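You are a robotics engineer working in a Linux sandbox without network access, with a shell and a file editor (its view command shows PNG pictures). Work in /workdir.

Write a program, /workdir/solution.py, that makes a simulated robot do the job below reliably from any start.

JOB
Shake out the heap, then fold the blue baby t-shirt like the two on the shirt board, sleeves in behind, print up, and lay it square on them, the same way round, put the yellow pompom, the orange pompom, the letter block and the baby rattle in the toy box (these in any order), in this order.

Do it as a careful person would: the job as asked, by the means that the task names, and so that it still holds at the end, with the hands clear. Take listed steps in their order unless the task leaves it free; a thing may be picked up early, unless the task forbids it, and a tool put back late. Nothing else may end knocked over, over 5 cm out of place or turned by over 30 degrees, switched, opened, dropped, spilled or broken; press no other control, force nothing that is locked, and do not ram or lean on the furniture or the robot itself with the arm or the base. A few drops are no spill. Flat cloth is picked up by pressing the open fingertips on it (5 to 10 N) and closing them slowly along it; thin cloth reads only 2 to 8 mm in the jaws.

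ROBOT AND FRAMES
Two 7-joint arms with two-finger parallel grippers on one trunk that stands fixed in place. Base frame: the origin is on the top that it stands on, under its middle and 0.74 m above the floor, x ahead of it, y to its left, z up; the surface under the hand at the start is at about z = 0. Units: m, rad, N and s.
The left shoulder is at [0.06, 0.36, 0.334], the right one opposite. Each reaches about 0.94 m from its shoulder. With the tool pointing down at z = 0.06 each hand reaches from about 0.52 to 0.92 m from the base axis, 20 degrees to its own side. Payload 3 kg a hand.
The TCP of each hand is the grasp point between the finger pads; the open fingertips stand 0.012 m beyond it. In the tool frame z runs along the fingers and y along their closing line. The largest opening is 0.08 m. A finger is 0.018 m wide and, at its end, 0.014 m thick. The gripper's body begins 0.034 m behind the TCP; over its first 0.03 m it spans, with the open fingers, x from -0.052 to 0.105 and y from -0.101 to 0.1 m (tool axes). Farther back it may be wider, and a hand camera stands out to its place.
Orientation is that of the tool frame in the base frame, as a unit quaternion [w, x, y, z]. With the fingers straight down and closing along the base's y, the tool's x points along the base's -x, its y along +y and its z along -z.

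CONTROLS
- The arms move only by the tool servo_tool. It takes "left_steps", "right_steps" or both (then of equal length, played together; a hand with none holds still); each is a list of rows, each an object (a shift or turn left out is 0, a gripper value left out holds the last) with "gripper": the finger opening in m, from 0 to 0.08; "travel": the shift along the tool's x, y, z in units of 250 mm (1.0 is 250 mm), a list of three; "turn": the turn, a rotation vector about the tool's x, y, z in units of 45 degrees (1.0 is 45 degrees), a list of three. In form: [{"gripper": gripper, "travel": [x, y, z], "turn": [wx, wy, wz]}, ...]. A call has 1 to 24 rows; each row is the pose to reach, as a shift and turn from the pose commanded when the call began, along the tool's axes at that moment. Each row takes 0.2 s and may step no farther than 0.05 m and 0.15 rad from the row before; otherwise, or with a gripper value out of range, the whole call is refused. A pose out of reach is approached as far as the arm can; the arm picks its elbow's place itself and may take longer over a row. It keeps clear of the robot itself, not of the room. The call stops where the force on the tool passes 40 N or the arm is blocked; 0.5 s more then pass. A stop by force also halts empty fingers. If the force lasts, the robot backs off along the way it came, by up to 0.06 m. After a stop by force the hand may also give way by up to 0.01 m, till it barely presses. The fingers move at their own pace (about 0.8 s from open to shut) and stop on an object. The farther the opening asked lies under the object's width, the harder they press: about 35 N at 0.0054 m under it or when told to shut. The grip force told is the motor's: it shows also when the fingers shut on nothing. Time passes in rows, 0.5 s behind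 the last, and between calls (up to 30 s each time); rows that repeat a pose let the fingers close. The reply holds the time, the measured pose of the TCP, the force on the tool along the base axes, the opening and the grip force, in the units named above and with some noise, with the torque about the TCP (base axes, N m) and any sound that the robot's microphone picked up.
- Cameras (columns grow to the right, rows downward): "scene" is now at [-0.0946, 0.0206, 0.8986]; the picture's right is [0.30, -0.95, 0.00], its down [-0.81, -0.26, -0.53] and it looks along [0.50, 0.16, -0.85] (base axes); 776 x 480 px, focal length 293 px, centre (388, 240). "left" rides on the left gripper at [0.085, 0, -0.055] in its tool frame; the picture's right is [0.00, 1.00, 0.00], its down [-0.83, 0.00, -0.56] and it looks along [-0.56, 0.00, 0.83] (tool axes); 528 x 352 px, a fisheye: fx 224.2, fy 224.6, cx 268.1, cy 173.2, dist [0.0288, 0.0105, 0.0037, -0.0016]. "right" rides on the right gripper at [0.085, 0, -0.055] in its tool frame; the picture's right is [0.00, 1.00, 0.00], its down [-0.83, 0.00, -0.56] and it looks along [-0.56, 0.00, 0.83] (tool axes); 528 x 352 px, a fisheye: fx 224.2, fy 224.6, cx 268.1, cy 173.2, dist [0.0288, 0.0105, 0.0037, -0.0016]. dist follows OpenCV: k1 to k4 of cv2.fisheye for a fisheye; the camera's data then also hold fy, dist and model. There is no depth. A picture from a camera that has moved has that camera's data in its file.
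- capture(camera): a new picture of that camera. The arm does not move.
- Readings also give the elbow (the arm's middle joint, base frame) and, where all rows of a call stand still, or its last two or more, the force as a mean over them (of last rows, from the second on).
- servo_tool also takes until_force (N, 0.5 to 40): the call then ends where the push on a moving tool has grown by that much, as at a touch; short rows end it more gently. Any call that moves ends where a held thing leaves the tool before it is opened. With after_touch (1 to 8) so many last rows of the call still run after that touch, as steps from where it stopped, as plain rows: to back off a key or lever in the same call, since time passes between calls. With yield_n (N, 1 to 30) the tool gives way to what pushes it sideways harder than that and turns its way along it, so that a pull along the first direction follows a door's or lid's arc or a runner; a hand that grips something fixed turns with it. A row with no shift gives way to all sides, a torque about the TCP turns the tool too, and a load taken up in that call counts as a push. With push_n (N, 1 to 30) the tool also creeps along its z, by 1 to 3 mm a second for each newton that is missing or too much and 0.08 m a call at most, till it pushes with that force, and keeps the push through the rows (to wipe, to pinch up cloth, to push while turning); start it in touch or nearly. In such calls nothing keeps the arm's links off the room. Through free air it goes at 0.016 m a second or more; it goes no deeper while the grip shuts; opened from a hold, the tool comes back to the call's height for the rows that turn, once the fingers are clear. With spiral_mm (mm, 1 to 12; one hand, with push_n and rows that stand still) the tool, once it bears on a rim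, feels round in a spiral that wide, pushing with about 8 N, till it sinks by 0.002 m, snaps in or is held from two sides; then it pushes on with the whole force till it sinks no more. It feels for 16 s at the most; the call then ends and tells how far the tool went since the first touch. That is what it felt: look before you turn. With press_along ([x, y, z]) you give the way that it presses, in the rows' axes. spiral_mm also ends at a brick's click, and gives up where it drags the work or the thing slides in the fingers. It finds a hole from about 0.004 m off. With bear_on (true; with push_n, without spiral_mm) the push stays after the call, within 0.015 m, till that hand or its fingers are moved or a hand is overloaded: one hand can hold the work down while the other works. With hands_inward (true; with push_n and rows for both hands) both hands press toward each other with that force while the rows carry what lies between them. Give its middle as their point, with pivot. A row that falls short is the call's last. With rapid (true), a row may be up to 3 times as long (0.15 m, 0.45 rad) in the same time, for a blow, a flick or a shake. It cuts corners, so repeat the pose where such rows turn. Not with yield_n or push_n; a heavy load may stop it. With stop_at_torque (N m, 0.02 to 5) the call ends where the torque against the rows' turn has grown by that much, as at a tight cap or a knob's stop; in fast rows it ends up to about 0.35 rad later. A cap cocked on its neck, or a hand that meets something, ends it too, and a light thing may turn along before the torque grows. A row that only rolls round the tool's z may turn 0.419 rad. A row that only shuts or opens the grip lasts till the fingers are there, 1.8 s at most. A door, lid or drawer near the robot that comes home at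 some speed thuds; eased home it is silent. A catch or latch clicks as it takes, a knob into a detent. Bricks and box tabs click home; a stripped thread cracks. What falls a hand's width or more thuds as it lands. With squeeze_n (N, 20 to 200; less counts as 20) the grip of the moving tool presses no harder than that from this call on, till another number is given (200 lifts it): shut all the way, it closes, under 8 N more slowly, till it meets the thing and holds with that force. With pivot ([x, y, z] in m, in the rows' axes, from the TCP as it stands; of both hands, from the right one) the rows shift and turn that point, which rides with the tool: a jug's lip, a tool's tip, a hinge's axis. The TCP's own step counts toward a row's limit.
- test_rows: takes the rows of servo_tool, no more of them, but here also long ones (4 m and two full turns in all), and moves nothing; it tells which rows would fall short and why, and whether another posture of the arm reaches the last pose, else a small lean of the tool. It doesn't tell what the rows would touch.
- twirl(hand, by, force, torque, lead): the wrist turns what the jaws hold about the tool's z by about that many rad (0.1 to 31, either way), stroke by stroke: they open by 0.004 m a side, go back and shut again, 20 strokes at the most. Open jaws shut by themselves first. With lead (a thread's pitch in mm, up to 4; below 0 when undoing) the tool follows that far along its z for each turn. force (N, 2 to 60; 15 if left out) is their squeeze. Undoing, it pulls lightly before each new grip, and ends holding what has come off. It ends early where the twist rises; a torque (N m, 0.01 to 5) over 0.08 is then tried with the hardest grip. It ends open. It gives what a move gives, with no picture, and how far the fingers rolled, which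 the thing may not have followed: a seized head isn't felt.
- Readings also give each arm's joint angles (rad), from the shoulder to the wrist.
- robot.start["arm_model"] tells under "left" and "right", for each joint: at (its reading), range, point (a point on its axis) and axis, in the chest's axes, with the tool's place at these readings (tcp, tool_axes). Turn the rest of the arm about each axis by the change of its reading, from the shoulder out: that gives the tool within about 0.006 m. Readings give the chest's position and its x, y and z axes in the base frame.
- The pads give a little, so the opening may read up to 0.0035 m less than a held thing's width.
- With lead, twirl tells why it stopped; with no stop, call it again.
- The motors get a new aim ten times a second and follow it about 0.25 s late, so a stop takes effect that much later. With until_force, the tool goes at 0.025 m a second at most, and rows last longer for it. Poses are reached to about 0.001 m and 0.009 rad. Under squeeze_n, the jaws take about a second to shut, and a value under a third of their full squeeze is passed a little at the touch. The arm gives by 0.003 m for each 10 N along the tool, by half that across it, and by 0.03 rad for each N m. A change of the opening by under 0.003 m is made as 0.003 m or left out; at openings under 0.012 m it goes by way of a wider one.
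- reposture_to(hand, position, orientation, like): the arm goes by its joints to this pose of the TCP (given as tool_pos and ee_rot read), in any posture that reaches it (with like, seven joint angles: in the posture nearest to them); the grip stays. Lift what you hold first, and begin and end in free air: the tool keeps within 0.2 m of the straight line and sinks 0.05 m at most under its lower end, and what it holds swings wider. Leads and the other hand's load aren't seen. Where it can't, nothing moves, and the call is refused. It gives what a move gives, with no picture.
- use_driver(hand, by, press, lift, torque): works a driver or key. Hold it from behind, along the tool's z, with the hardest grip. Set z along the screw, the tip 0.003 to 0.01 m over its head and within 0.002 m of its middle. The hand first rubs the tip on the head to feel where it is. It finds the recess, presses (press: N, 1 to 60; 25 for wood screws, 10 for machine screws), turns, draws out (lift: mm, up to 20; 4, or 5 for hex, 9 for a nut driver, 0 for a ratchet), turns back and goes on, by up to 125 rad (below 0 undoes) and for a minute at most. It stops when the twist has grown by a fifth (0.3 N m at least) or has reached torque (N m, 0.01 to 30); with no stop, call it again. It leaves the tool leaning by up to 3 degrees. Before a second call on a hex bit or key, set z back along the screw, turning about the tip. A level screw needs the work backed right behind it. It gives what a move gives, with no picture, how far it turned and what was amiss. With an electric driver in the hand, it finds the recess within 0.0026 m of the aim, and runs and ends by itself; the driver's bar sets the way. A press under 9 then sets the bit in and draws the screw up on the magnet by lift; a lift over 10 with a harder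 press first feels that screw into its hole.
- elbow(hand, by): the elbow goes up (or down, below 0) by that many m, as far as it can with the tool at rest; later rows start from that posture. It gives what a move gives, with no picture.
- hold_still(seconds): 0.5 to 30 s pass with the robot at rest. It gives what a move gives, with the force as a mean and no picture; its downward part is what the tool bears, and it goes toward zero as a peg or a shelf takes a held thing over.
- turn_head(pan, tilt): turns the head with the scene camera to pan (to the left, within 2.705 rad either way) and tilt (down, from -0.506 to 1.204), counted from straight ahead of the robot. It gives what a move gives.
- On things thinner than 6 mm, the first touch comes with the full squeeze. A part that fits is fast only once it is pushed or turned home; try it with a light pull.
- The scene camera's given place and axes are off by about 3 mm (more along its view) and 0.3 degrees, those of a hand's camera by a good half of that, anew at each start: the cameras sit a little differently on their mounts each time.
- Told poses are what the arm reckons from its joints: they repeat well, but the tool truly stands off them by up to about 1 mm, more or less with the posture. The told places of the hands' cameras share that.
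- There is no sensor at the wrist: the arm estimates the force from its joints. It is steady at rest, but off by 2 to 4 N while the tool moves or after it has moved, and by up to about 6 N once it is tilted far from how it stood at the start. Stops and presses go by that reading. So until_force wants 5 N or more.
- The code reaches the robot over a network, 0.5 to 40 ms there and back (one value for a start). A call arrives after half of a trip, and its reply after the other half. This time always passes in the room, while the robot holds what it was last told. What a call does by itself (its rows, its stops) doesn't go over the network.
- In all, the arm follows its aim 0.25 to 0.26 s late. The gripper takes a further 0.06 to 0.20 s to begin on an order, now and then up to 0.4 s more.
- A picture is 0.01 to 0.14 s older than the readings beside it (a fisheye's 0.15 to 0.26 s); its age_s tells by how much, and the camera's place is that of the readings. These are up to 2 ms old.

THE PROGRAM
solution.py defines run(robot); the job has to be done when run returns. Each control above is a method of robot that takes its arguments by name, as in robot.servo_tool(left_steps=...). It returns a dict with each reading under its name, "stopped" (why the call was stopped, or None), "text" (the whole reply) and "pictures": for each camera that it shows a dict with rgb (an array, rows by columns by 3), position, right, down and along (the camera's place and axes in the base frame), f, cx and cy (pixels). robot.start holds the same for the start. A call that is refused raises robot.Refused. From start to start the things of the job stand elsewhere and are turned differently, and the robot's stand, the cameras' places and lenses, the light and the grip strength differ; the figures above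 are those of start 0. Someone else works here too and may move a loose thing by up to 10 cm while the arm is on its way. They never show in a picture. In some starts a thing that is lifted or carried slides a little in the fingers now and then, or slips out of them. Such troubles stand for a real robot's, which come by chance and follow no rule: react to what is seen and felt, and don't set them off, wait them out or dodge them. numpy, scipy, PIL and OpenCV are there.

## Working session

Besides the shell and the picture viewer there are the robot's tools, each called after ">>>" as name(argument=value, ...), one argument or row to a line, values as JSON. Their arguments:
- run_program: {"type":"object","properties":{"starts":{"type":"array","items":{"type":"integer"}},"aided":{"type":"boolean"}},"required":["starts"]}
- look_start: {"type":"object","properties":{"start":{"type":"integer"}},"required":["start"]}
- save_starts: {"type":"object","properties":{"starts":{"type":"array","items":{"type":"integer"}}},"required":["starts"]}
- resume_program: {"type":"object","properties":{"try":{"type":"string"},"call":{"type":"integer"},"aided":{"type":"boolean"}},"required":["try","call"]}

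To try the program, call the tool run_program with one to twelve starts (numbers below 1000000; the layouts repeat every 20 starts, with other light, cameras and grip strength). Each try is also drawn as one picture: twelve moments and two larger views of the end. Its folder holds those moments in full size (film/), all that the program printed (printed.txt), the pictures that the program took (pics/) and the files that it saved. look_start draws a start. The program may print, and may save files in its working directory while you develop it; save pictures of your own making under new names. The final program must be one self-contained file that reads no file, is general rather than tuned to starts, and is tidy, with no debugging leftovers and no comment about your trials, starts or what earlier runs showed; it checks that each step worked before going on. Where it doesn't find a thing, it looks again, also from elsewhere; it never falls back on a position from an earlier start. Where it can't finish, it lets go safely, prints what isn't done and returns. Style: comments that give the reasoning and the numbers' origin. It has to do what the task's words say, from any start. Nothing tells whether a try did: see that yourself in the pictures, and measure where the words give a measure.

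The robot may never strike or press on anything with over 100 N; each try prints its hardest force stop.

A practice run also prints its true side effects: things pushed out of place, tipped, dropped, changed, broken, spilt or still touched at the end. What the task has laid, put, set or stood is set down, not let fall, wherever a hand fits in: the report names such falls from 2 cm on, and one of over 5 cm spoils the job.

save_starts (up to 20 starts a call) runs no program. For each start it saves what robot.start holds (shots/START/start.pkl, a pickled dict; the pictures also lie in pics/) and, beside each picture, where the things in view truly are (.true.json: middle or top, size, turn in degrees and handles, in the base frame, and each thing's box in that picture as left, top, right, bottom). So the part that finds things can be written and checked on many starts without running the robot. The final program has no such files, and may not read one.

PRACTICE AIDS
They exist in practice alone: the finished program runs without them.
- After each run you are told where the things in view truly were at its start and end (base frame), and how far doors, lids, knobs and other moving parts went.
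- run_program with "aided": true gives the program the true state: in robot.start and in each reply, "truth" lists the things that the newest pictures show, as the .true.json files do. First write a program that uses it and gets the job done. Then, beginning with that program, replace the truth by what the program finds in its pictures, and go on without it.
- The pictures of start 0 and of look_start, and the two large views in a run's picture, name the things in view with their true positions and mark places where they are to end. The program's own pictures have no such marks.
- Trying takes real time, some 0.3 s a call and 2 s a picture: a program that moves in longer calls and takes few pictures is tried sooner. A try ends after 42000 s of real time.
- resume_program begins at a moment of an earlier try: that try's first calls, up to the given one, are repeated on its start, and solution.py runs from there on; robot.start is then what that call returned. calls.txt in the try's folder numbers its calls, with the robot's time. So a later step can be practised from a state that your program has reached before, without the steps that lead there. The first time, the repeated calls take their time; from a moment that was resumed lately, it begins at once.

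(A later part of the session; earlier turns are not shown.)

View /workdir/pics/a.png

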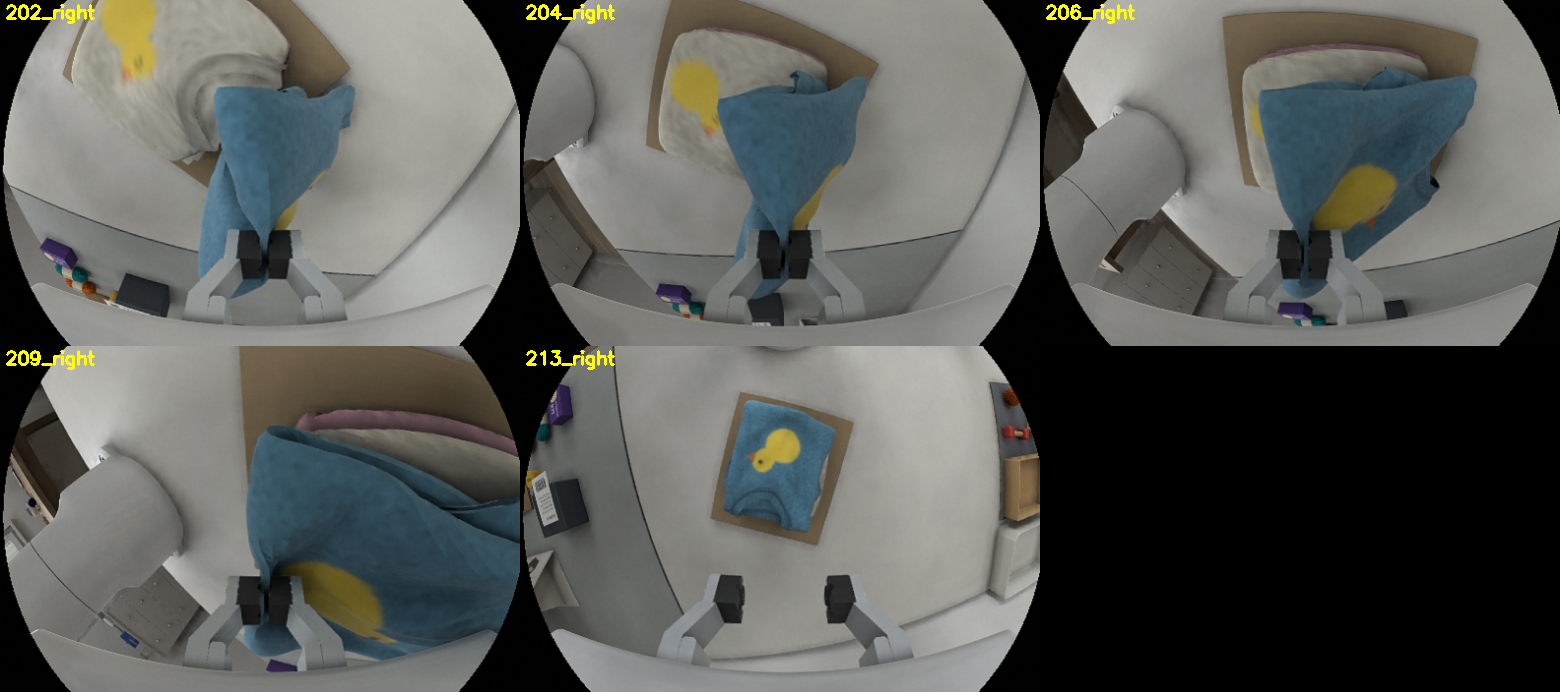

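```bash
cd /workdir; ls -la src dev; wc -l src/*.py; cat src/10_head.py; cat src/40_rig.py
```

```text
dev:
total 124
drwxr-xr-x 2 agent agent 4096 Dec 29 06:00 .
drwxr-xr-x 9 agent agent 4096 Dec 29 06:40 ..
-rw-r--r-- 1 agent agent 3090 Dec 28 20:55 base.py
-rw-r--r-- 1 agent agent  771 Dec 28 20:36 e1.py
-rw-r--r-- 1 agent agent 1674 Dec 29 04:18 e10.py
-rw-r--r-- 1 agent agent  538 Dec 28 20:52 e2.py
-rw-r--r-- 1 agent agent  997 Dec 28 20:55 e3.py
-rw-r--r-- 1 agent agent 3627 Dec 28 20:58 e4.py
-rw-r--r-- 1 agent agent 1785 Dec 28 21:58 e5.py
-rw-r--r-- 1 agent agent  780 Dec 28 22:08 e6.py
-rw-r--r-- 1 agent agent 3697 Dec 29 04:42 e7.py
-rw-r--r-- 1 agent agent 2355 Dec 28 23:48 e8.py
-rw-r--r-- 1 agent agent  694 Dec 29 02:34 e9.py
-rw-r--r-- 1 agent agent 4998 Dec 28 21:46 fit.py
-rw-r--r-- 1 agent agent 1373 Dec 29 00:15 log.py
-rw-r--r-- 1 agent agent  699 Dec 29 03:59 piles.py
-rw-r--r-- 1 agent agent 1054 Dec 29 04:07 t_13.py
-rw-r--r-- 1 agent agent  895 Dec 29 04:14 t_brk.py
-rw-r--r-- 1 agent agent 1328 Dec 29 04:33 t_d2.py
-rw-r--r-- 1 agent agent  987 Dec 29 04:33 t_data.py
-rw-r--r-- 1 agent agent 2148 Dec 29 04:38 t_fit2.py
-rw-r--r-- 1 agent agent 1505 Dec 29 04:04 t_flat.py
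-rw-r--r-- 1 agent agent 1086 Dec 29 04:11 t_land.py
-rw-r--r-- 1 agent agent 1195 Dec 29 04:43 t_tow.py
-rw-r--r-- 1 agent agent 1736 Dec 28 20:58 vis0.py
-rw-r--r-- 1 agent agent 5167 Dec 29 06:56 x.py
-rw-r--r-- 1 agent agent  246 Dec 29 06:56 x1.py
-rw-r--r-- 1 agent agent 4921 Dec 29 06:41 x_common.py

src:
total 112
drwxr-xr-x 2 agent agent  4096 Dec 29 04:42 .
drwxr-xr-x 9 agent agent  4096 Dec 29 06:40 ..
-rw-r--r-- 1 agent agent  2745 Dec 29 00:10 10_head.py
-rw-r--r-- 1 agent agent  9942 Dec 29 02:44 20_vision.py
-rw-r--r-- 1 agent agent  4964 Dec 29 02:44 30_things.py
-rw-r--r-- 1 agent agent 10078 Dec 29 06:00 40_rig.py
-rw-r--r-- 1 agent agent  4175 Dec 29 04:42 50_desk.py
-rw-r--r-- 1 agent agent 13871 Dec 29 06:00 55_model.py
-rw-r--r-- 1 agent agent 20164 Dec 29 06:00 60_shirt.py
-rw-r--r-- 1 agent agent  8216 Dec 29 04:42 65_stack.py
-rw-r--r-- 1 agent agent 11005 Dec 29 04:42 70_toys.py
   88 src/10_head.py
  177 src/20_vision.py
   93 src/30_things.py
  206 src/40_rig.py
   81 src/50_desk.py
  238 src/55_model.py
  346 src/60_shirt.py
  136 src/65_stack.py
  204 src/70_toys.py
 1569 total
"""Shake out a baby t-shirt, fold it like those on the shirt board, lay it on them, and box the toys.

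All seeing is done in top views: a picture is projected onto a level plane, things are cut out by
colour, and their known outlines are matched to the cut-outs. Lengths are in m, angles in rad.
"""
import contextlib
import functools
import itertools

import cv2
import numpy as np
from scipy.spatial import cKDTree
from scipy.spatial.transform import Rotation

HANDS = ('left', 'right')
SHOULDER = {'left': np.array([0.06, 0.36]), 'right': np.array([0.06, -0.36])}


class Setback(Exception):
    """A step did not work; the caller looks again and tries anew."""


class GiveUp(Exception):
    """A part of the job cannot be done."""


def report(setback):
    print(f'Trying again: {setback}.')


# ---------------------------------------------------------------- plane geometry

def unit(angle):
    return np.stack([np.cos(angle), np.sin(angle)], -1)


def bearing(v):
    return float(np.arctan2(v[1], v[0]))


def wrap(angle, period=2 * np.pi):
    return (angle + period / 2) % period - period / 2


def length(v):
    return np.linalg.norm(v, axis=-1)


def turned(points, angle):
    points = np.asarray(points, float)
    c, s = np.cos(angle), np.sin(angle)
    return np.stack([c * points[..., 0] - s * points[..., 1], s * points[..., 0] + c * points[..., 1]], -1)


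def rectangle(along, across):
    return np.array([(-1, -1), (1, -1), (1, 1), (-1, 1)]) * (along / 2, across / 2)


def edge_points(polygon, step=0.005):
    """Evenly spaced points round a polygon, with their outward normals."""
    polygon = np.asarray(polygon, float)
    if cv2.contourArea(polygon.astype(np.float32), oriented=True) < 0:
        polygon = polygon[::-1]
    ring = np.vstack([polygon, polygon[:1]])
    run = np.r_[0, np.cumsum(length(np.diff(ring, axis=0)))]
    at = np.arange(0, run[-1], step)
    points = np.stack([np.interp(at, run, ring[:, k]) for k in (0, 1)], 1)
    way = np.roll(points, -2, 0) - np.roll(points, 2, 0)
    return points, turned(way, -np.pi / 2) / np.maximum(length(way), 1e-9)[:, None]


def beyond(polygon, points):
    """How far each point lies outside a polygon (below 0: inside)."""
    ring = np.asarray(polygon, np.float32)
    return -np.array([cv2.pointPolygonTest(ring, (float(x), float(y)), True) for x, y in points])


class Place:
    """Where a flat thing lies: the origin of its own frame and the bearing of its first axis."""

    def __init__(self, at, heading):
        self.at, self.heading = np.array(at, float), float(heading)

    def world(self, own):
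        return self.at + turned(own, self.heading)

    def own(self, world):
        return turned(np.asarray(world) - self.at, -self.heading)


# ---------------------------------------------------------------- moving

STRAIGHT_DOWN = np.diag([-1.0, 1.0, -1.0])
FINGERTIP = 0.012       # the fingertips stand this far beyond the TCP
WRIST = 0.22            # and the wrist this far behind it
WRIST_RANGE = 2.3       # the last joint turns 2.9 either way, but near its ends the elbow swings out


class Pose:
    """A hand pointing down: TCP, the bearing toward which its camera looks, and the lean of its top.

    The jaws close across that bearing. `grip` None keeps the opening.
    """

    def __init__(self, at, z, facing, grip=None, lean=(0, 0)):
        self.at, self.z, self.facing = np.array(at, float), float(z), float(facing)
        self.grip, self.lean = grip, np.array(lean, float)

    def but(self, **changes):
        return Pose(**{**vars(self), **changes})

    def raised(self, z):
        """The pose backed off along the fingers to height z."""
        return self.but(at=self.at + self.lean * (z - self.z), z=z)

    def axes(self):
        tip = Rotation.from_rotvec([-self.lean[1], self.lean[0], 0]) * Rotation.from_rotvec([0, 0, self.facing])
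        return tip.as_matrix() @ STRAIGHT_DOWN


# At rest the hands are out of the scene camera's view of the middle of the desk, with the elbows up.
PARKED = {'left': Pose((0.38, 0.36), 0.3, -0.8, 0.04), 'right': Pose((0.42, -0.52), 0.3, 0.4, 0.04)}
RESTING = {'left': [0, -0.7, 0, 2.8, 0, 1.0, -0.8], 'right': [-0.4, -0.45, 0, 2.6, 0, 1.0, -0.8]}
RESTING_ELBOW = {'left': np.array([-0.08, 0.36, 0.63]), 'right': np.array([0, -0.335, 0.655])}


def wrist_middle(hand, at):
    """The facing at which the last joint stands in the middle of its useful range."""
    return bearing(at - SHOULDER[hand]) + (-0.4 if hand == 'left' else 0.4)


def wrist_turn(hand, pose):
    return wrap(pose.facing - wrist_middle(hand, pose.at))


def facing_for(hand, at, closing, like=None):
    """Of the two facings that close the jaws along a bearing, the one nearer to `like` or to mid-range."""
    middle = wrist_middle(hand, at)
    like = middle if like is None else like
    options = [f for f in (closing - np.pi / 2, closing + np.pi / 2) if abs(wrap(f - middle)) < WRIST_RANGE]
    return min(options, key=lambda f: abs(wrap(f - like)))


def lack(gap, wanted):
    """The cost of a gap that is too small; costs are squared lengths."""
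    return np.maximum(wanted - gap, 0) ** 2


def strain(left, right, z):
    """The cost of having the wrists over these points and the TCPs at height z.

    Upper arm and forearm span 0.69, the wrist stands 0.1 beyond them, and at z = 0.127 it is level with
    the shoulder. The gaps that a wrist wants from its own shoulder, the other one, the other arm and the
    other wrist, and their weights, are fitted to test_rows: at a cost of 0.03 ** 2 half of all poses fail.
    """
    cost, farthest = 0.12 * lack(length(left - right), 0.26), 0.1 + np.sqrt(0.69 ** 2 - (z - 0.127) ** 2)
    for shoulder, wrist, other in ((SHOULDER['left'], left, right), (SHOULDER['right'], right, left)):
        arm, other = wrist - shoulder, other - shoulder
        reach = length(arm)
        nearest = arm * np.clip((arm * other).sum(-1) / reach ** 2, 0, 1)[..., None]
        cost = (cost + 12 * lack(farthest, reach) + 0.12 * lack(reach, 0.33) + 0.5 * lack(length(other), 0.25)
                + 0.03 * lack(length(other - nearest), 0.2))
    return cost


def between(hand, a, b, t):
    """A point on the way from a to b; it goes round the hand's shoulder instead of passing close to it."""
    a, b = a - SHOULDER[hand], b - SHOULDER[hand]
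    point = a + t * (b - a)
    return SHOULDER[hand] + point * max(1, min(length(a), length(b), 0.36) / length(point))


def overhead(hand, at, z):
    """The pose in which a hand's camera looks nearly straight down on a point, from 0.08 over z."""
    out = unit(bearing(at - SHOULDER[hand]))
    return Pose(at + 0.05 * out, z, bearing(out), 0.04, 0.35 * out)


def each(poses, change):
    return {hand: change(pose) for hand, pose in poses.items()}


class Rig:
    """The robot, commanded by lists of poses for one hand or both."""

    def __init__(self, robot):
        self.robot, self.state = robot, robot.start

    def call(self, tool, **arguments):
        try:
            reply = getattr(self.robot, tool)(**arguments)
        except self.robot.Refused as refusal:
            raise Setback(f'{tool} was refused: {refusal}') from refusal
        if 'left_tool_pos' in reply:
            self.state = reply
        return reply

    def picture(self, camera):
        return self.call('capture', camera=camera)['pictures'][camera]

    def opening(self, hand):
        return self.state[hand + '_gripper_width']

    def measured(self, hand):
        w, x, y, z = self.state[hand + '_ee_rot']
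        return np.array(self.state[hand + '_tool_pos'], float), Rotation.from_quat([x, y, z, w]).as_matrix()

    def pose(self, hand):
        tcp, axes = self.measured(hand)
        top = -axes[:2, 2]
        lean = top * np.arcsin(min(length(top), 1)) / max(length(top), 1e-9)
        level = Rotation.from_rotvec([lean[1], -lean[0], 0]).as_matrix() @ axes
        return Pose(tcp[:2], tcp[2], bearing(-level[:2, 0]), lean=lean)

    def paths(self, goals, step, turn):
        """Poses from where the hands are through their goals, in step with each other.

        A wrist turns through the middle of its range, never across the gap between its ends.
        """
        goals = {hand: [poses] if isinstance(poses, Pose) else poses for hand, poses in goals.items()}
        last, paths = {hand: self.pose(hand) for hand in goals}, {hand: [] for hand in goals}
        for stage in zip(*goals.values()):
            legs, count = [], 1
            for hand, b in zip(goals, stage):
                a = last[hand]
                swing = wrap(wrist_middle(hand, b.at) - wrist_middle(hand, a.at)) + wrist_turn(hand, b) - wrist_turn(hand, a)
                pace = 8 * length(np.diff([between(hand, a.at, b.at, t / 8) for t in range(9)], axis=0)).max()
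                count = max(count, np.hypot(pace, b.z - a.z) / step,
                            np.hypot(swing, length(b.lean - a.lean)) / turn)
                legs.append((hand, a, b, swing))
                last[hand] = b
            for hand, a, b, swing in legs:
                paths[hand] += [Pose(between(hand, a.at, b.at, t), a.z + t * (b.z - a.z), a.facing + t * swing, b.grip,
                                     a.lean + t * (b.lean - a.lean))
                                for t in np.linspace(0, 1, int(np.ceil(count)) + 1)[1:]]
        return paths

    def rows(self, hand, poses):
        """Poses as the servo's rows: along the tool's axes, in units of 0.25 m and 45 degrees."""
        tcp, axes = self.measured(hand)
        return [{'travel': (axes.T @ (np.r_[pose.at, pose.z] - tcp) / 0.25).tolist(),
                 'turn': (Rotation.from_matrix(axes.T @ pose.axes()).as_rotvec() / (np.pi / 4)).tolist(),
                 **({} if pose.grip is None else {'gripper': float(pose.grip)})} for pose in poses]

    def reaches(self, goals):
        """Whether the arms can go through these poses without meeting a limit or each other."""
        paths = self.paths(goals, step=0.1, turn=0.3)
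        count = len(next(iter(paths.values())))
        keep = np.unique(np.linspace(0, count - 1, 24).round().astype(int))
        rows = {hand + '_steps': self.rows(hand, [path[k] for k in keep]) for hand, path in paths.items()}
        return 'every row is in reach' in self.call('test_rows', **rows)['text']

    def play(self, paths, **options):
        """Send rows, 24 to a call; gives the reason if the robot stopped."""
        for first in range(0, len(next(iter(paths.values()))), 24):
            rows = {hand + '_steps': self.rows(hand, path[first:first + 24]) for hand, path in paths.items()}
            stopped = self.call('servo_tool', **rows, **options)['stopped']
            if stopped:
                return stopped
        return None

    def move(self, goals, step=0.04, rest=0):
        """Go through the goals. The steps stay a little under the servo's limits of 0.05 m and 0.15 rad."""
        paths = {hand: path + path[-1:] * rest for hand, path in self.paths(goals, step, 0.125).items()}
        stopped = self.play(paths)
        for hand, path in paths.items():
            if stopped or length(self.measured(hand)[0] - np.r_[path[-1].at, path[-1].z]) > 0.02:
                raise Setback(f'the {hand} hand did not get where it was sent: {stopped}')

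    def aim_for(self, goals, **options):
        """Go as far toward the goals as the arms can, where it doesn't matter exactly how far that is."""
        with contextlib.suppress(Setback):
            self.move(goals, **options)

    def park(self, hands=HANDS):
        """Bring empty hands to their rest, by the joints where an arm has wound itself up."""
        goals = {hand: [self.pose(hand).raised(max(self.pose(hand).z, 0.12)), PARKED[hand]] for hand in hands}
        if self.reaches(goals):
            self.play(self.paths(goals, 0.04, 0.14))
        for hand in [*hands, *hands]:
            rest = PARKED[hand]
            if length(self.pose(hand).at - rest.at) > 0.02 or length(self.state[hand + '_elbow'] - RESTING_ELBOW[hand]) > 0.13:
                x, y, z, w = Rotation.from_matrix(rest.axes()).as_quat()
                if self.pose(hand).z < 0.2:
                    self.aim_for({hand: self.pose(hand).raised(0.2).but(grip=rest.grip)})
                with contextlib.suppress(Setback):
                    self.call('reposture_to', hand=hand, position=[*rest.at, rest.z], orientation=[w, x, y, z], like=RESTING[hand])

    def feel_down(self, goals):
        """Lower the hands to their goals or to the first touch; 6 N is just over the reading's error."""
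        return bool(self.play(self.paths(goals, 0.01, 0.1), until_force=6))

    def grip(self, openings, **options):
        self.call('servo_tool', **{hand + '_steps': [{'gripper': float(v)}] for hand, v in openings.items()}, **options)
```

```bash
cd /workdir; cat src/50_desk.py src/55_model.py
```

```text
# ---------------------------------------------------------------- the room to work in

# The outposts of a hand in tool axes: the underside of the gripper's body and of its camera, and the wrist.
OUTPOSTS = np.array([(x, y, -0.034) for x in (-0.022, 0.022) for y in np.linspace(-0.1, 0.1, 7)]
                    + [(x, y, -0.040) for x in (0.07, 0.105) for y in (-0.03, 0.03)]
                    + [(*(0.07 * unit(k * np.pi / 3)), -0.28) for k in range(6)])


def gap_to(place, sides, points):
    """How far points lie outside a rectangle (below 0: inside)."""
    over = np.abs(place.own(points)) - np.asarray(sides) / 2
    return length(np.maximum(over, 0)) + np.minimum(over.max(-1), 0)


def room_among(blocks, points, z):
    """The gap from points at height z to the nearest block, given as place, sides and top.

    Heights are known better than places, so a gap over a block counts threefold.
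    """
    return np.min([np.maximum(gap_to(place, sides, points), 3 * (z - top)) for place, sides, top in blocks], 0)


def hand_room(room, pose, shifts=np.zeros(2)):
    """The least gap round a hand, or one such gap for each of many shifts of its pose."""
    points = np.r_[pose.at, pose.z] + OUTPOSTS @ pose.axes().T
    return room(points[:, :2] + shifts[..., None, :], points[:, 2]).min(-1)


class Desk:
    """What stands round the free middle of the desk, as blocks with a height."""

    def __init__(self, box, pile, tub_side):
        self.box = box
        # The box stands at the far end of the toy board, and the tub, 0.2 deep, between it and the wall.
        self.toy_board = Place(box.world((-0.09, 0)), box.heading)
        self.wall = box.at[0] + 0.305
        self.fixed = [(Place((self.wall - 0.105, tub_side + 0.135), 0), (0.21, 0.27), TUB_RIM),
                      (Place((self.wall + 0.5, 0), 0), (1, 3), 2),
                      (Place((0, 0), 0), (0.18, 0.2), 2)]
        feet = [(Place(foot, 0), (0.16, 0.18), 0.3) for foot in SHOULDER.values()]
        # The toys lie well inside their board's edge; only the soft pompoms stand higher than the block.
        self.blocks = [*self.fixed, *feet, (box, BOX_SIZE, BOX_RIM), (self.toy_board, (0.35, 0.2), TOY_BOARD_TOP),
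                       (self.toy_board, (0.35, 0.18), TOY_BOARD_TOP + 2 * BLOCK.half_height)]
        self.place_pile(pile)
        # The lane is a strip along x for laying the bunched shirt, which is up to 0.3 wide.
        ys = np.arange(box.at[1], pile.at[1], -0.01)
        strips = np.stack(np.meshgrid(np.arange(0.25, 0.56, 0.03), ys), -1)
        self.lane = ys[np.minimum(self.room(strips, 0).min(1), 0.175).argmax()]

    def place_pile(self, pile):
        # Planning asks for the room at millions of points, so it is kept in a table.
        self.pile, heights = pile, np.arange(0, 0.09, CELL)[:, None, None]
        self.table = room_among([*self.blocks, (pile, PILE_SIZE, PILE_TOP)], GRID[::2, ::2], heights)

    def ground(self, point):
        """The height of what bears the shirt at a point."""
        return PILE_TOP if gap_to(self.pile, PILE_SIZE, point) < 0 else 0.0

    def room(self, points, z):
        cells = np.broadcast_arrays(np.divide(z, CELL), *np.moveaxis((CORNER - points) / (2 * CELL), -1, 0))
        return self.table[tuple(np.clip(np.round(c).astype(int), 0, n - 1) for c, n in zip(cells, self.table.shape))]


def survey(rig):
    """Park the arms and find the box and the pile, from the head first and then from the hands."""
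    rig.call('turn_head', pan=-0.15, tilt=1.05)
    rig.park()
    scene = rig.picture('scene')
    box, pile = find_box([scene]), find_pile([scene])
    for x in (0.42, 0.34, 0.5):
        if box is None:
            rig.move({'left': Pose((x, 0.32), 0.38, -np.pi / 2)}, rest=1)
            box = find_box([rig.picture('left')])
        if pile is None:
            rig.move({'right': overhead('right', np.array([x, -0.48]), 0.45)}, rest=1)
            pile = find_pile([rig.picture('right')])
    if box is None or pile is None:
        raise GiveUp('the toy box was not found' if box is None else 'the pile of folded shirts was not found')
    return Desk(box, pile, find_tub_side([scene], box))


# ---------------------------------------------------------------- the shirt's shape

# The shirt's own axes: the first runs from the hem to the collar, the second across. The outline
# was measured on the shirt lying flat: hem, side, armpit, sleeve, shoulder, neck.
HALF_SHIRT = np.array([(0, 0), (0, 0.128), (0.192, 0.130), (0.181, 0.180), (0.249, 0.215), (0.304, 0.117),
                       (0.341, 0.048), (0.331, 0.028), (0.328, 0)])
SHIRT = Outline(np.vstack([HALF_SHIRT, HALF_SHIRT[-2:0:-1] * (1, -1)]))
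SHIRT_LENGTH, PRINT_AT = 0.341, np.array([0.22, 0])
# Folded, it has the fold at one end and the collar at the other.
BUNDLE = Outline([(-0.089, -0.078), (0.073, -0.085), (0.089, -0.048), (0.078, 0), (0.089, 0.048), (0.073, 0.085), (-0.089, 0.078)])

BITE = 0.022            # a pinch takes in this much cloth from the edge

# The strip is about as wide as the pile; folds close up 0.006 inside these creases. It tapers a
# little, so that the lower half hides under the upper.
SIDE_CREASE = np.array([(0, 0.080), (0.32, 0.086)])
SIDE_GRIPS = np.array([(0.022, 0.128 - BITE), (0.232, 0.206 - BITE)])
# The cross fold leaves the upper half as long as the pile, after its bend has taken up some 0.01.
# Its grips lie far out on the shoulders, where they hold the folded-in sleeves too.
CROSS_CREASE = np.array([(0.156, 0), (0.156, 1)])
CROSS_GRIPS = np.array([(0.305, 0.066), (0.305, -0.066)])
FOLDS = [(SIDE_GRIPS, SIDE_CREASE), (SIDE_GRIPS * (1, -1), SIDE_CREASE * (1, -1)), (CROSS_GRIPS, CROSS_CREASE)]


class Hold:
    """Two points by which the shirt hangs open, because it lies to one side of their line."""

    def __init__(self, *grips):
        self.grips = np.array(grips)
        line = Place(self.grips.mean(0), bearing(self.grips[1] - self.grips[0]) + np.pi / 2)
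        if line.own((SHIRT_LENGTH / 2, 0))[0] > 0:
            line.heading += np.pi
        ahead, aside = line.own(SHIRT.points).T
        self.out, self.drop = line.heading, -ahead.min()
        near = (ahead > -0.06) & (np.abs(aside) < length(self.grips[1] - self.grips[0]) / 2 + 0.035)
        self.edge, self.half = Outline(SHIRT.polygon, near), aside[near] > 0

    def find(self, places, blob):
        """A place of the shirt at which its own edge shows round both points, or None."""
        # Pleats may have drawn this edge a few cm toward the rest of the shirt. With three quarters
        # of the shirt open, an edge that is off the outline is only wavy.
        for place in places + [self.edge.settle(place, blob, within=0.04) for place in places[:1]]:
            shown = self.edge.shown(place, blob)
            least = 0 if blob.area > 0.075 and place is places[0] else 0.5 if self is HEM else 0.4
            if (min(shown[self.half].mean(), shown[~self.half].mean()) >= least
                    and beyond(blob.polygon, place.world(self.grips)).max() < 0.012):
                return place
        return None


# Hung from the hem, the shirt lands smooth. The other holds serve to bring the hem free.
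HEM, SHOULDERS = Hold((BITE, 0.112), (BITE, -0.112)), Hold((0.288, 0.105), (0.288, -0.105))
HOLDS = [HEM, SHOULDERS, Hold(*SIDE_GRIPS), Hold(*SIDE_GRIPS * (1, -1))]
# The two corners that lie farthest apart; the half with the shoulders hangs lower.
DIAGONAL = Hold((0.02, -0.11), (0.235, 0.19))


def print_is_up(place, blob):
    # A flap may cover most of the duck; its head alone is some 80 cells.
    return (length(place.own(GRID[blob.view.duck() & blob.hull().mask]) - PRINT_AT) < 0.045).sum() > 25


def lies_flat(place, blob):
    """Nothing sticks out and the body lies open. The sleeves may be curled, since they go inside."""
    missing = beyond(blob.polygon, place.world(SHIRT.points))
    along, across = np.abs(SHIRT.points).T
    body, collar = (along < 0.16) | (across < 0.11), along > 0.31
    return (SHIRT.shown(place, blob)[body].mean() > 0.7 and beyond(SHIRT.polygon, place.own(blob.rim)).max() < 0.025
            and missing[body].max() < 0.024 and missing[collar].max() < 0.02)


def span(place, blob, first=-1.0, last=1.0):
    """The least and greatest own coordinates of a blob, within a stretch along its first axis."""
    own = place.own(blob.points)
    own = own[(own[:, 0] > first) & (own[:, 0] < last)]
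    if not len(own):
        raise Setback('the shirt is not where it was left')
    return np.percentile(own, [0.3, 99.7], axis=0)


def mirrored(points, crease):
    line = Place(crease[0], bearing(crease[1] - crease[0]))
    return line.world(line.own(points) * (1, -1))


# ---------------------------------------------------------------- planning for two hands

PINCH_OPENING = 0.04    # so the outer finger lands beside the cloth and sweeps the edge up
PINCH_HEIGHT = FINGERTIP + 0.003
LAY_HEIGHT = FINGERTIP + 0.008      # laid cloth is let go just over its two layers
DRAG = 0.025            # laid cloth is drawn on by this much, which pulls it straight
WIPE = 0.03             # the opened jaws go on by this much, which lays the held edge down
# Leaning the hands makes room between the arms. In a pinch both fingertips have to stay level.
PINCH_LEANS = np.array([0, 0.12, -0.12, 0.24, -0.24, 0.34, -0.34])
FREE_LEANS = np.vstack([(0, 0), *(lean * unit(np.arange(8) * np.pi / 4) for lean in (0.2, 0.4))])
MOST_CROSSING = 1.8
LANDING_SCATTER = 0.012 * unit(np.arange(3) * 2 * np.pi / 3)    # a laid shirt ends about this far off its aim


def crossing(points):
    """How far the line from the right hand to the left is turned from that of the shoulders."""
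    return wrap(bearing(points[0] - points[1]) - np.pi / 2)


def left_first(points):
    return points if points[0, 1] > points[1, 1] else points[::-1]


def points_of(poses):
    return np.array([poses[hand].at for hand in HANDS])


def astride(pose, out, opening=PINCH_OPENING):
    """The open hand's pose for a pinch: its inner finger stands where the shut jaws will."""
    return pose.but(at=pose.at + unit(out) * opening / 2, grip=opening)


class Planner:
    """Chooses poses and places by their cost: 0 with room to spare, else the squares of the lacking gaps.

    Pairs of points list the left hand's first. With `shifts`, a cost is given for each shift of the whole.
    """

    def __init__(self, desk):
        self.desk = desk

    def crowding(self, hand, pose, shifts):
        """The cost of one pose. The limits of the arms are set on the safe side, those of the room are not."""
        gap = np.minimum(hand_room(self.desk.room, pose, shifts), self.desk.room(pose.at + shifts, pose.z - FINGERTIP) - 0.01)
        return 9 * lack(gap, 0.01) + 0.001 * pose.lean @ pose.lean + 0.01 * lack(-abs(wrist_turn(hand, pose)), 0.1 - WRIST_RANGE)

    def leaning(self, stages, leans, shifts):
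        """The cost of both hands' poses in some stages, at their best leans, and the best few pairs of leans."""
        cost = 0
        for poses in stages:
            own = [np.stack([self.crowding(hand, poses[hand].but(lean=lean), shifts) for lean in leans], -1) for hand in HANDS]
            left, right = (poses[hand].at + shifts[..., None, :] + WRIST * leans for hand in HANDS)
            cost = (cost + own[0][..., :, None] + own[1][..., None, :]
                    + strain(left[..., :, None, :], right[..., None, :, :], poses['left'].z))
        ranks = cost.reshape(-1, len(leans) ** 2).min(0).argsort()[:8]
        return cost.min((-1, -2)), [dict(zip(HANDS, leans[list(divmod(rank, len(leans)))])) for rank in ranks]

    def pinch(self, points, out, shifts=np.zeros(2), then=None):
        """The cost of a pinch at an edge that faces `out`, and its best few pairs of poses.

        The cameras are turned outward. `then` are points to which the hands go on.
        """
        facing = out + np.pi / 2 * np.sign(wrap(bearing(points[0] - points[1]) - out))
        poses = {'left': Pose(points[0], PINCH_HEIGHT, facing + np.pi), 'right': Pose(points[1], PINCH_HEIGHT, facing)}
        stages = [each(poses, lambda pose: astride(pose, out))]
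        if then is not None:
            stages.append({hand: poses[hand].but(at=at, z=2 * PINCH_HEIGHT) for hand, at in zip(HANDS, then)})
        cost, ranks = self.leaning(stages, np.outer(PINCH_LEANS, unit(facing)), shifts)
        return cost, [{hand: poses[hand].but(lean=leans[hand]) for hand in HANDS} for leans in ranks]

    def carried(self, poses, points, z, shifts=np.zeros(2)):
        """The cost and the poses of two hands that have gone to other points, turning with their line."""
        turn = crossing(points) - crossing(points_of(poses))
        poses = {hand: Pose(at, z, poses[hand].facing + turn) for hand, at in zip(HANDS, points)}
        cost, ranks = self.leaning([poses], FREE_LEANS, shifts)
        return cost, {hand: poses[hand].but(lean=ranks[0][hand]) for hand in HANDS}

    def takings(self, place, hold, shifts=np.zeros(2)):
        """The ways to take a hold, as cost, pairs of poses and which hand has which point of the shirt."""
        return [(*self.pinch(place.world(grips), place.heading + hold.out, shifts), grips)
                for grips in (hold.grips, hold.grips[::-1]) if abs(crossing(place.world(grips))) < MOST_CROSSING]

    def taking(self, place, hold, shifts):
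        return np.min([taking[0] for taking in self.takings(place, hold, shifts)], 0)

    def fold(self, grips, crease, shifts=np.zeros(2)):
        """The cost, pairs of poses and the outward bearing for carrying two points over a crease."""
        out = bearing(grips[0] - mirrored(grips[0], crease))
        ways = [self.pinch(points, out, shifts, then=mirrored(points, crease))
                for points in (grips, grips[::-1]) if abs(crossing(points)) < MOST_CROSSING]
        return np.min([way[0] for way in ways], 0), min(ways, key=lambda way: way[0].min())[1], out

    def overlap(self, points, shifts, wanted):
        return lack(self.desk.room(points + shifts[..., None, :], 0.002).min(-1), wanted)

    def folding(self, place, shifts=np.zeros(2)):
        """The cost of folding the shirt where it lies, and of turning the right wrist to tow it off."""
        towing = Pose(place.world(CROSS_CREASE[0]) + shifts.reshape(-1, 2).mean(0), 0, place.heading + np.pi / 2)
        return (sum(self.fold(place.world(grips), place.world(crease), shifts)[0] for grips, crease in FOLDS)
                + 0.03 * lack(-abs(wrist_turn('right', towing)), 0.2 - WRIST_RANGE))

    def landings(self, hold, grips, poses, flips):
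        """Where to lay a held shirt, best first, as cost, place, the hands' last points and their way.

        The next hold has to be easy to take there; after a hold by the hem, the folding counts most.
        """
        xs, ys = np.arange(0.3, 0.56, 0.02), self.desk.lane + np.arange(-0.14, 0.11, 0.01)
        middles, found = np.stack(np.meshgrid(xs, ys), -1).reshape(-1, 2), []
        for flip, heading in itertools.product(flips, np.radians(np.arange(0, 360, 10))):
            place, face = Place(-SHIRT_LENGTH / 2 * unit(heading), heading), -1 if flip else 1
            ends, way = place.world(grips * (1, face)), unit(heading + face * hold.out)
            if abs(crossing(ends)) > MOST_CROSSING:
                continue
            lies = [place]
            if hold is DIAGONAL:
                # It isn't known which hand has the sleeve, so the mirror image is as likely.
                lies.append(Place(mirrored(place.at, ends.mean(0) + np.outer((0, 1), way)), 2 * bearing(way) - heading))
            cost = 0
            for lie in lies:
                cloth = lie.world(SHIRT.points[::3])
                cloth = cloth[(cloth - ends[0]) @ way < 0.03]
                cost += (self.overlap(cloth, middles, 0.012) + self.overlap(cloth, middles - DRAG * way, 0.005)
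                         + 0.001 * self.overlap(cloth, middles, 0.1)) / len(lies)
                if hold is HEM:
                    cost += self.folding(lie, middles) + 0.2 * self.taking(lie, HEM, middles)
                else:
                    cost += self.taking(lie, SHOULDERS if hold is DIAGONAL else HEM, middles) / len(lies)
            cost += self.carried(poses, ends - (hold.drop + 2 * DRAG) * way, hold.drop + 0.1, middles)[0]
            cost += self.carried(poses, ends, LAY_HEIGHT, middles)[0]
            best = middles[cost.argmin()]
            found.append((cost.min(), Place(place.at + best, heading), ends + best, way))
        return sorted(found, key=lambda landing: landing[0])

    def spread(self, poses, middle, line, apart, z):
        return self.carried(poses, middle + np.outer((0.5, -0.5), apart * unit(line + np.pi / 2)), z)[1]

    def laying(self, poses, ends, way, drop):
        """The hands' paths from a hold to hanging behind the landing, and from there down onto it."""
        start, height = points_of(poses), drop + 0.11
        first, last, apart = crossing(start), crossing(ends), length(start[0] - start[1])
        # The edge that stands in the jaws comes to lie 0.012 farther on than they are.
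        here, there = start.mean(0), ends.mean(0) - 0.012 * way
        behind = there - (drop + 2 * DRAG) * way
        # The hands keep their distance while their line turns, so the cloth stays spread.
        lifting = [(here + t * (behind - here), first + t * (last - first), height)
                   for t in np.linspace(0, 1, 2 + int(abs(last - first) / 0.4))]
        # Going down as fast as ahead lays the cloth without drawing it; the last stretch draws it straight.
        laying = [(behind, last, drop + 0.035), (there - DRAG * way, last, LAY_HEIGHT + 0.02), (there, last, LAY_HEIGHT)]
        stages = [each(poses, lambda pose: pose.but(z=max(pose.z, 0.08)))]
        stages += [self.spread(poses, middle, line, apart, z) for middle, line, z in lifting + laying]
        return [{hand: [stage[hand] for stage in part] for hand in HANDS} for part in (stages[:-3], stages[-3:])]
```

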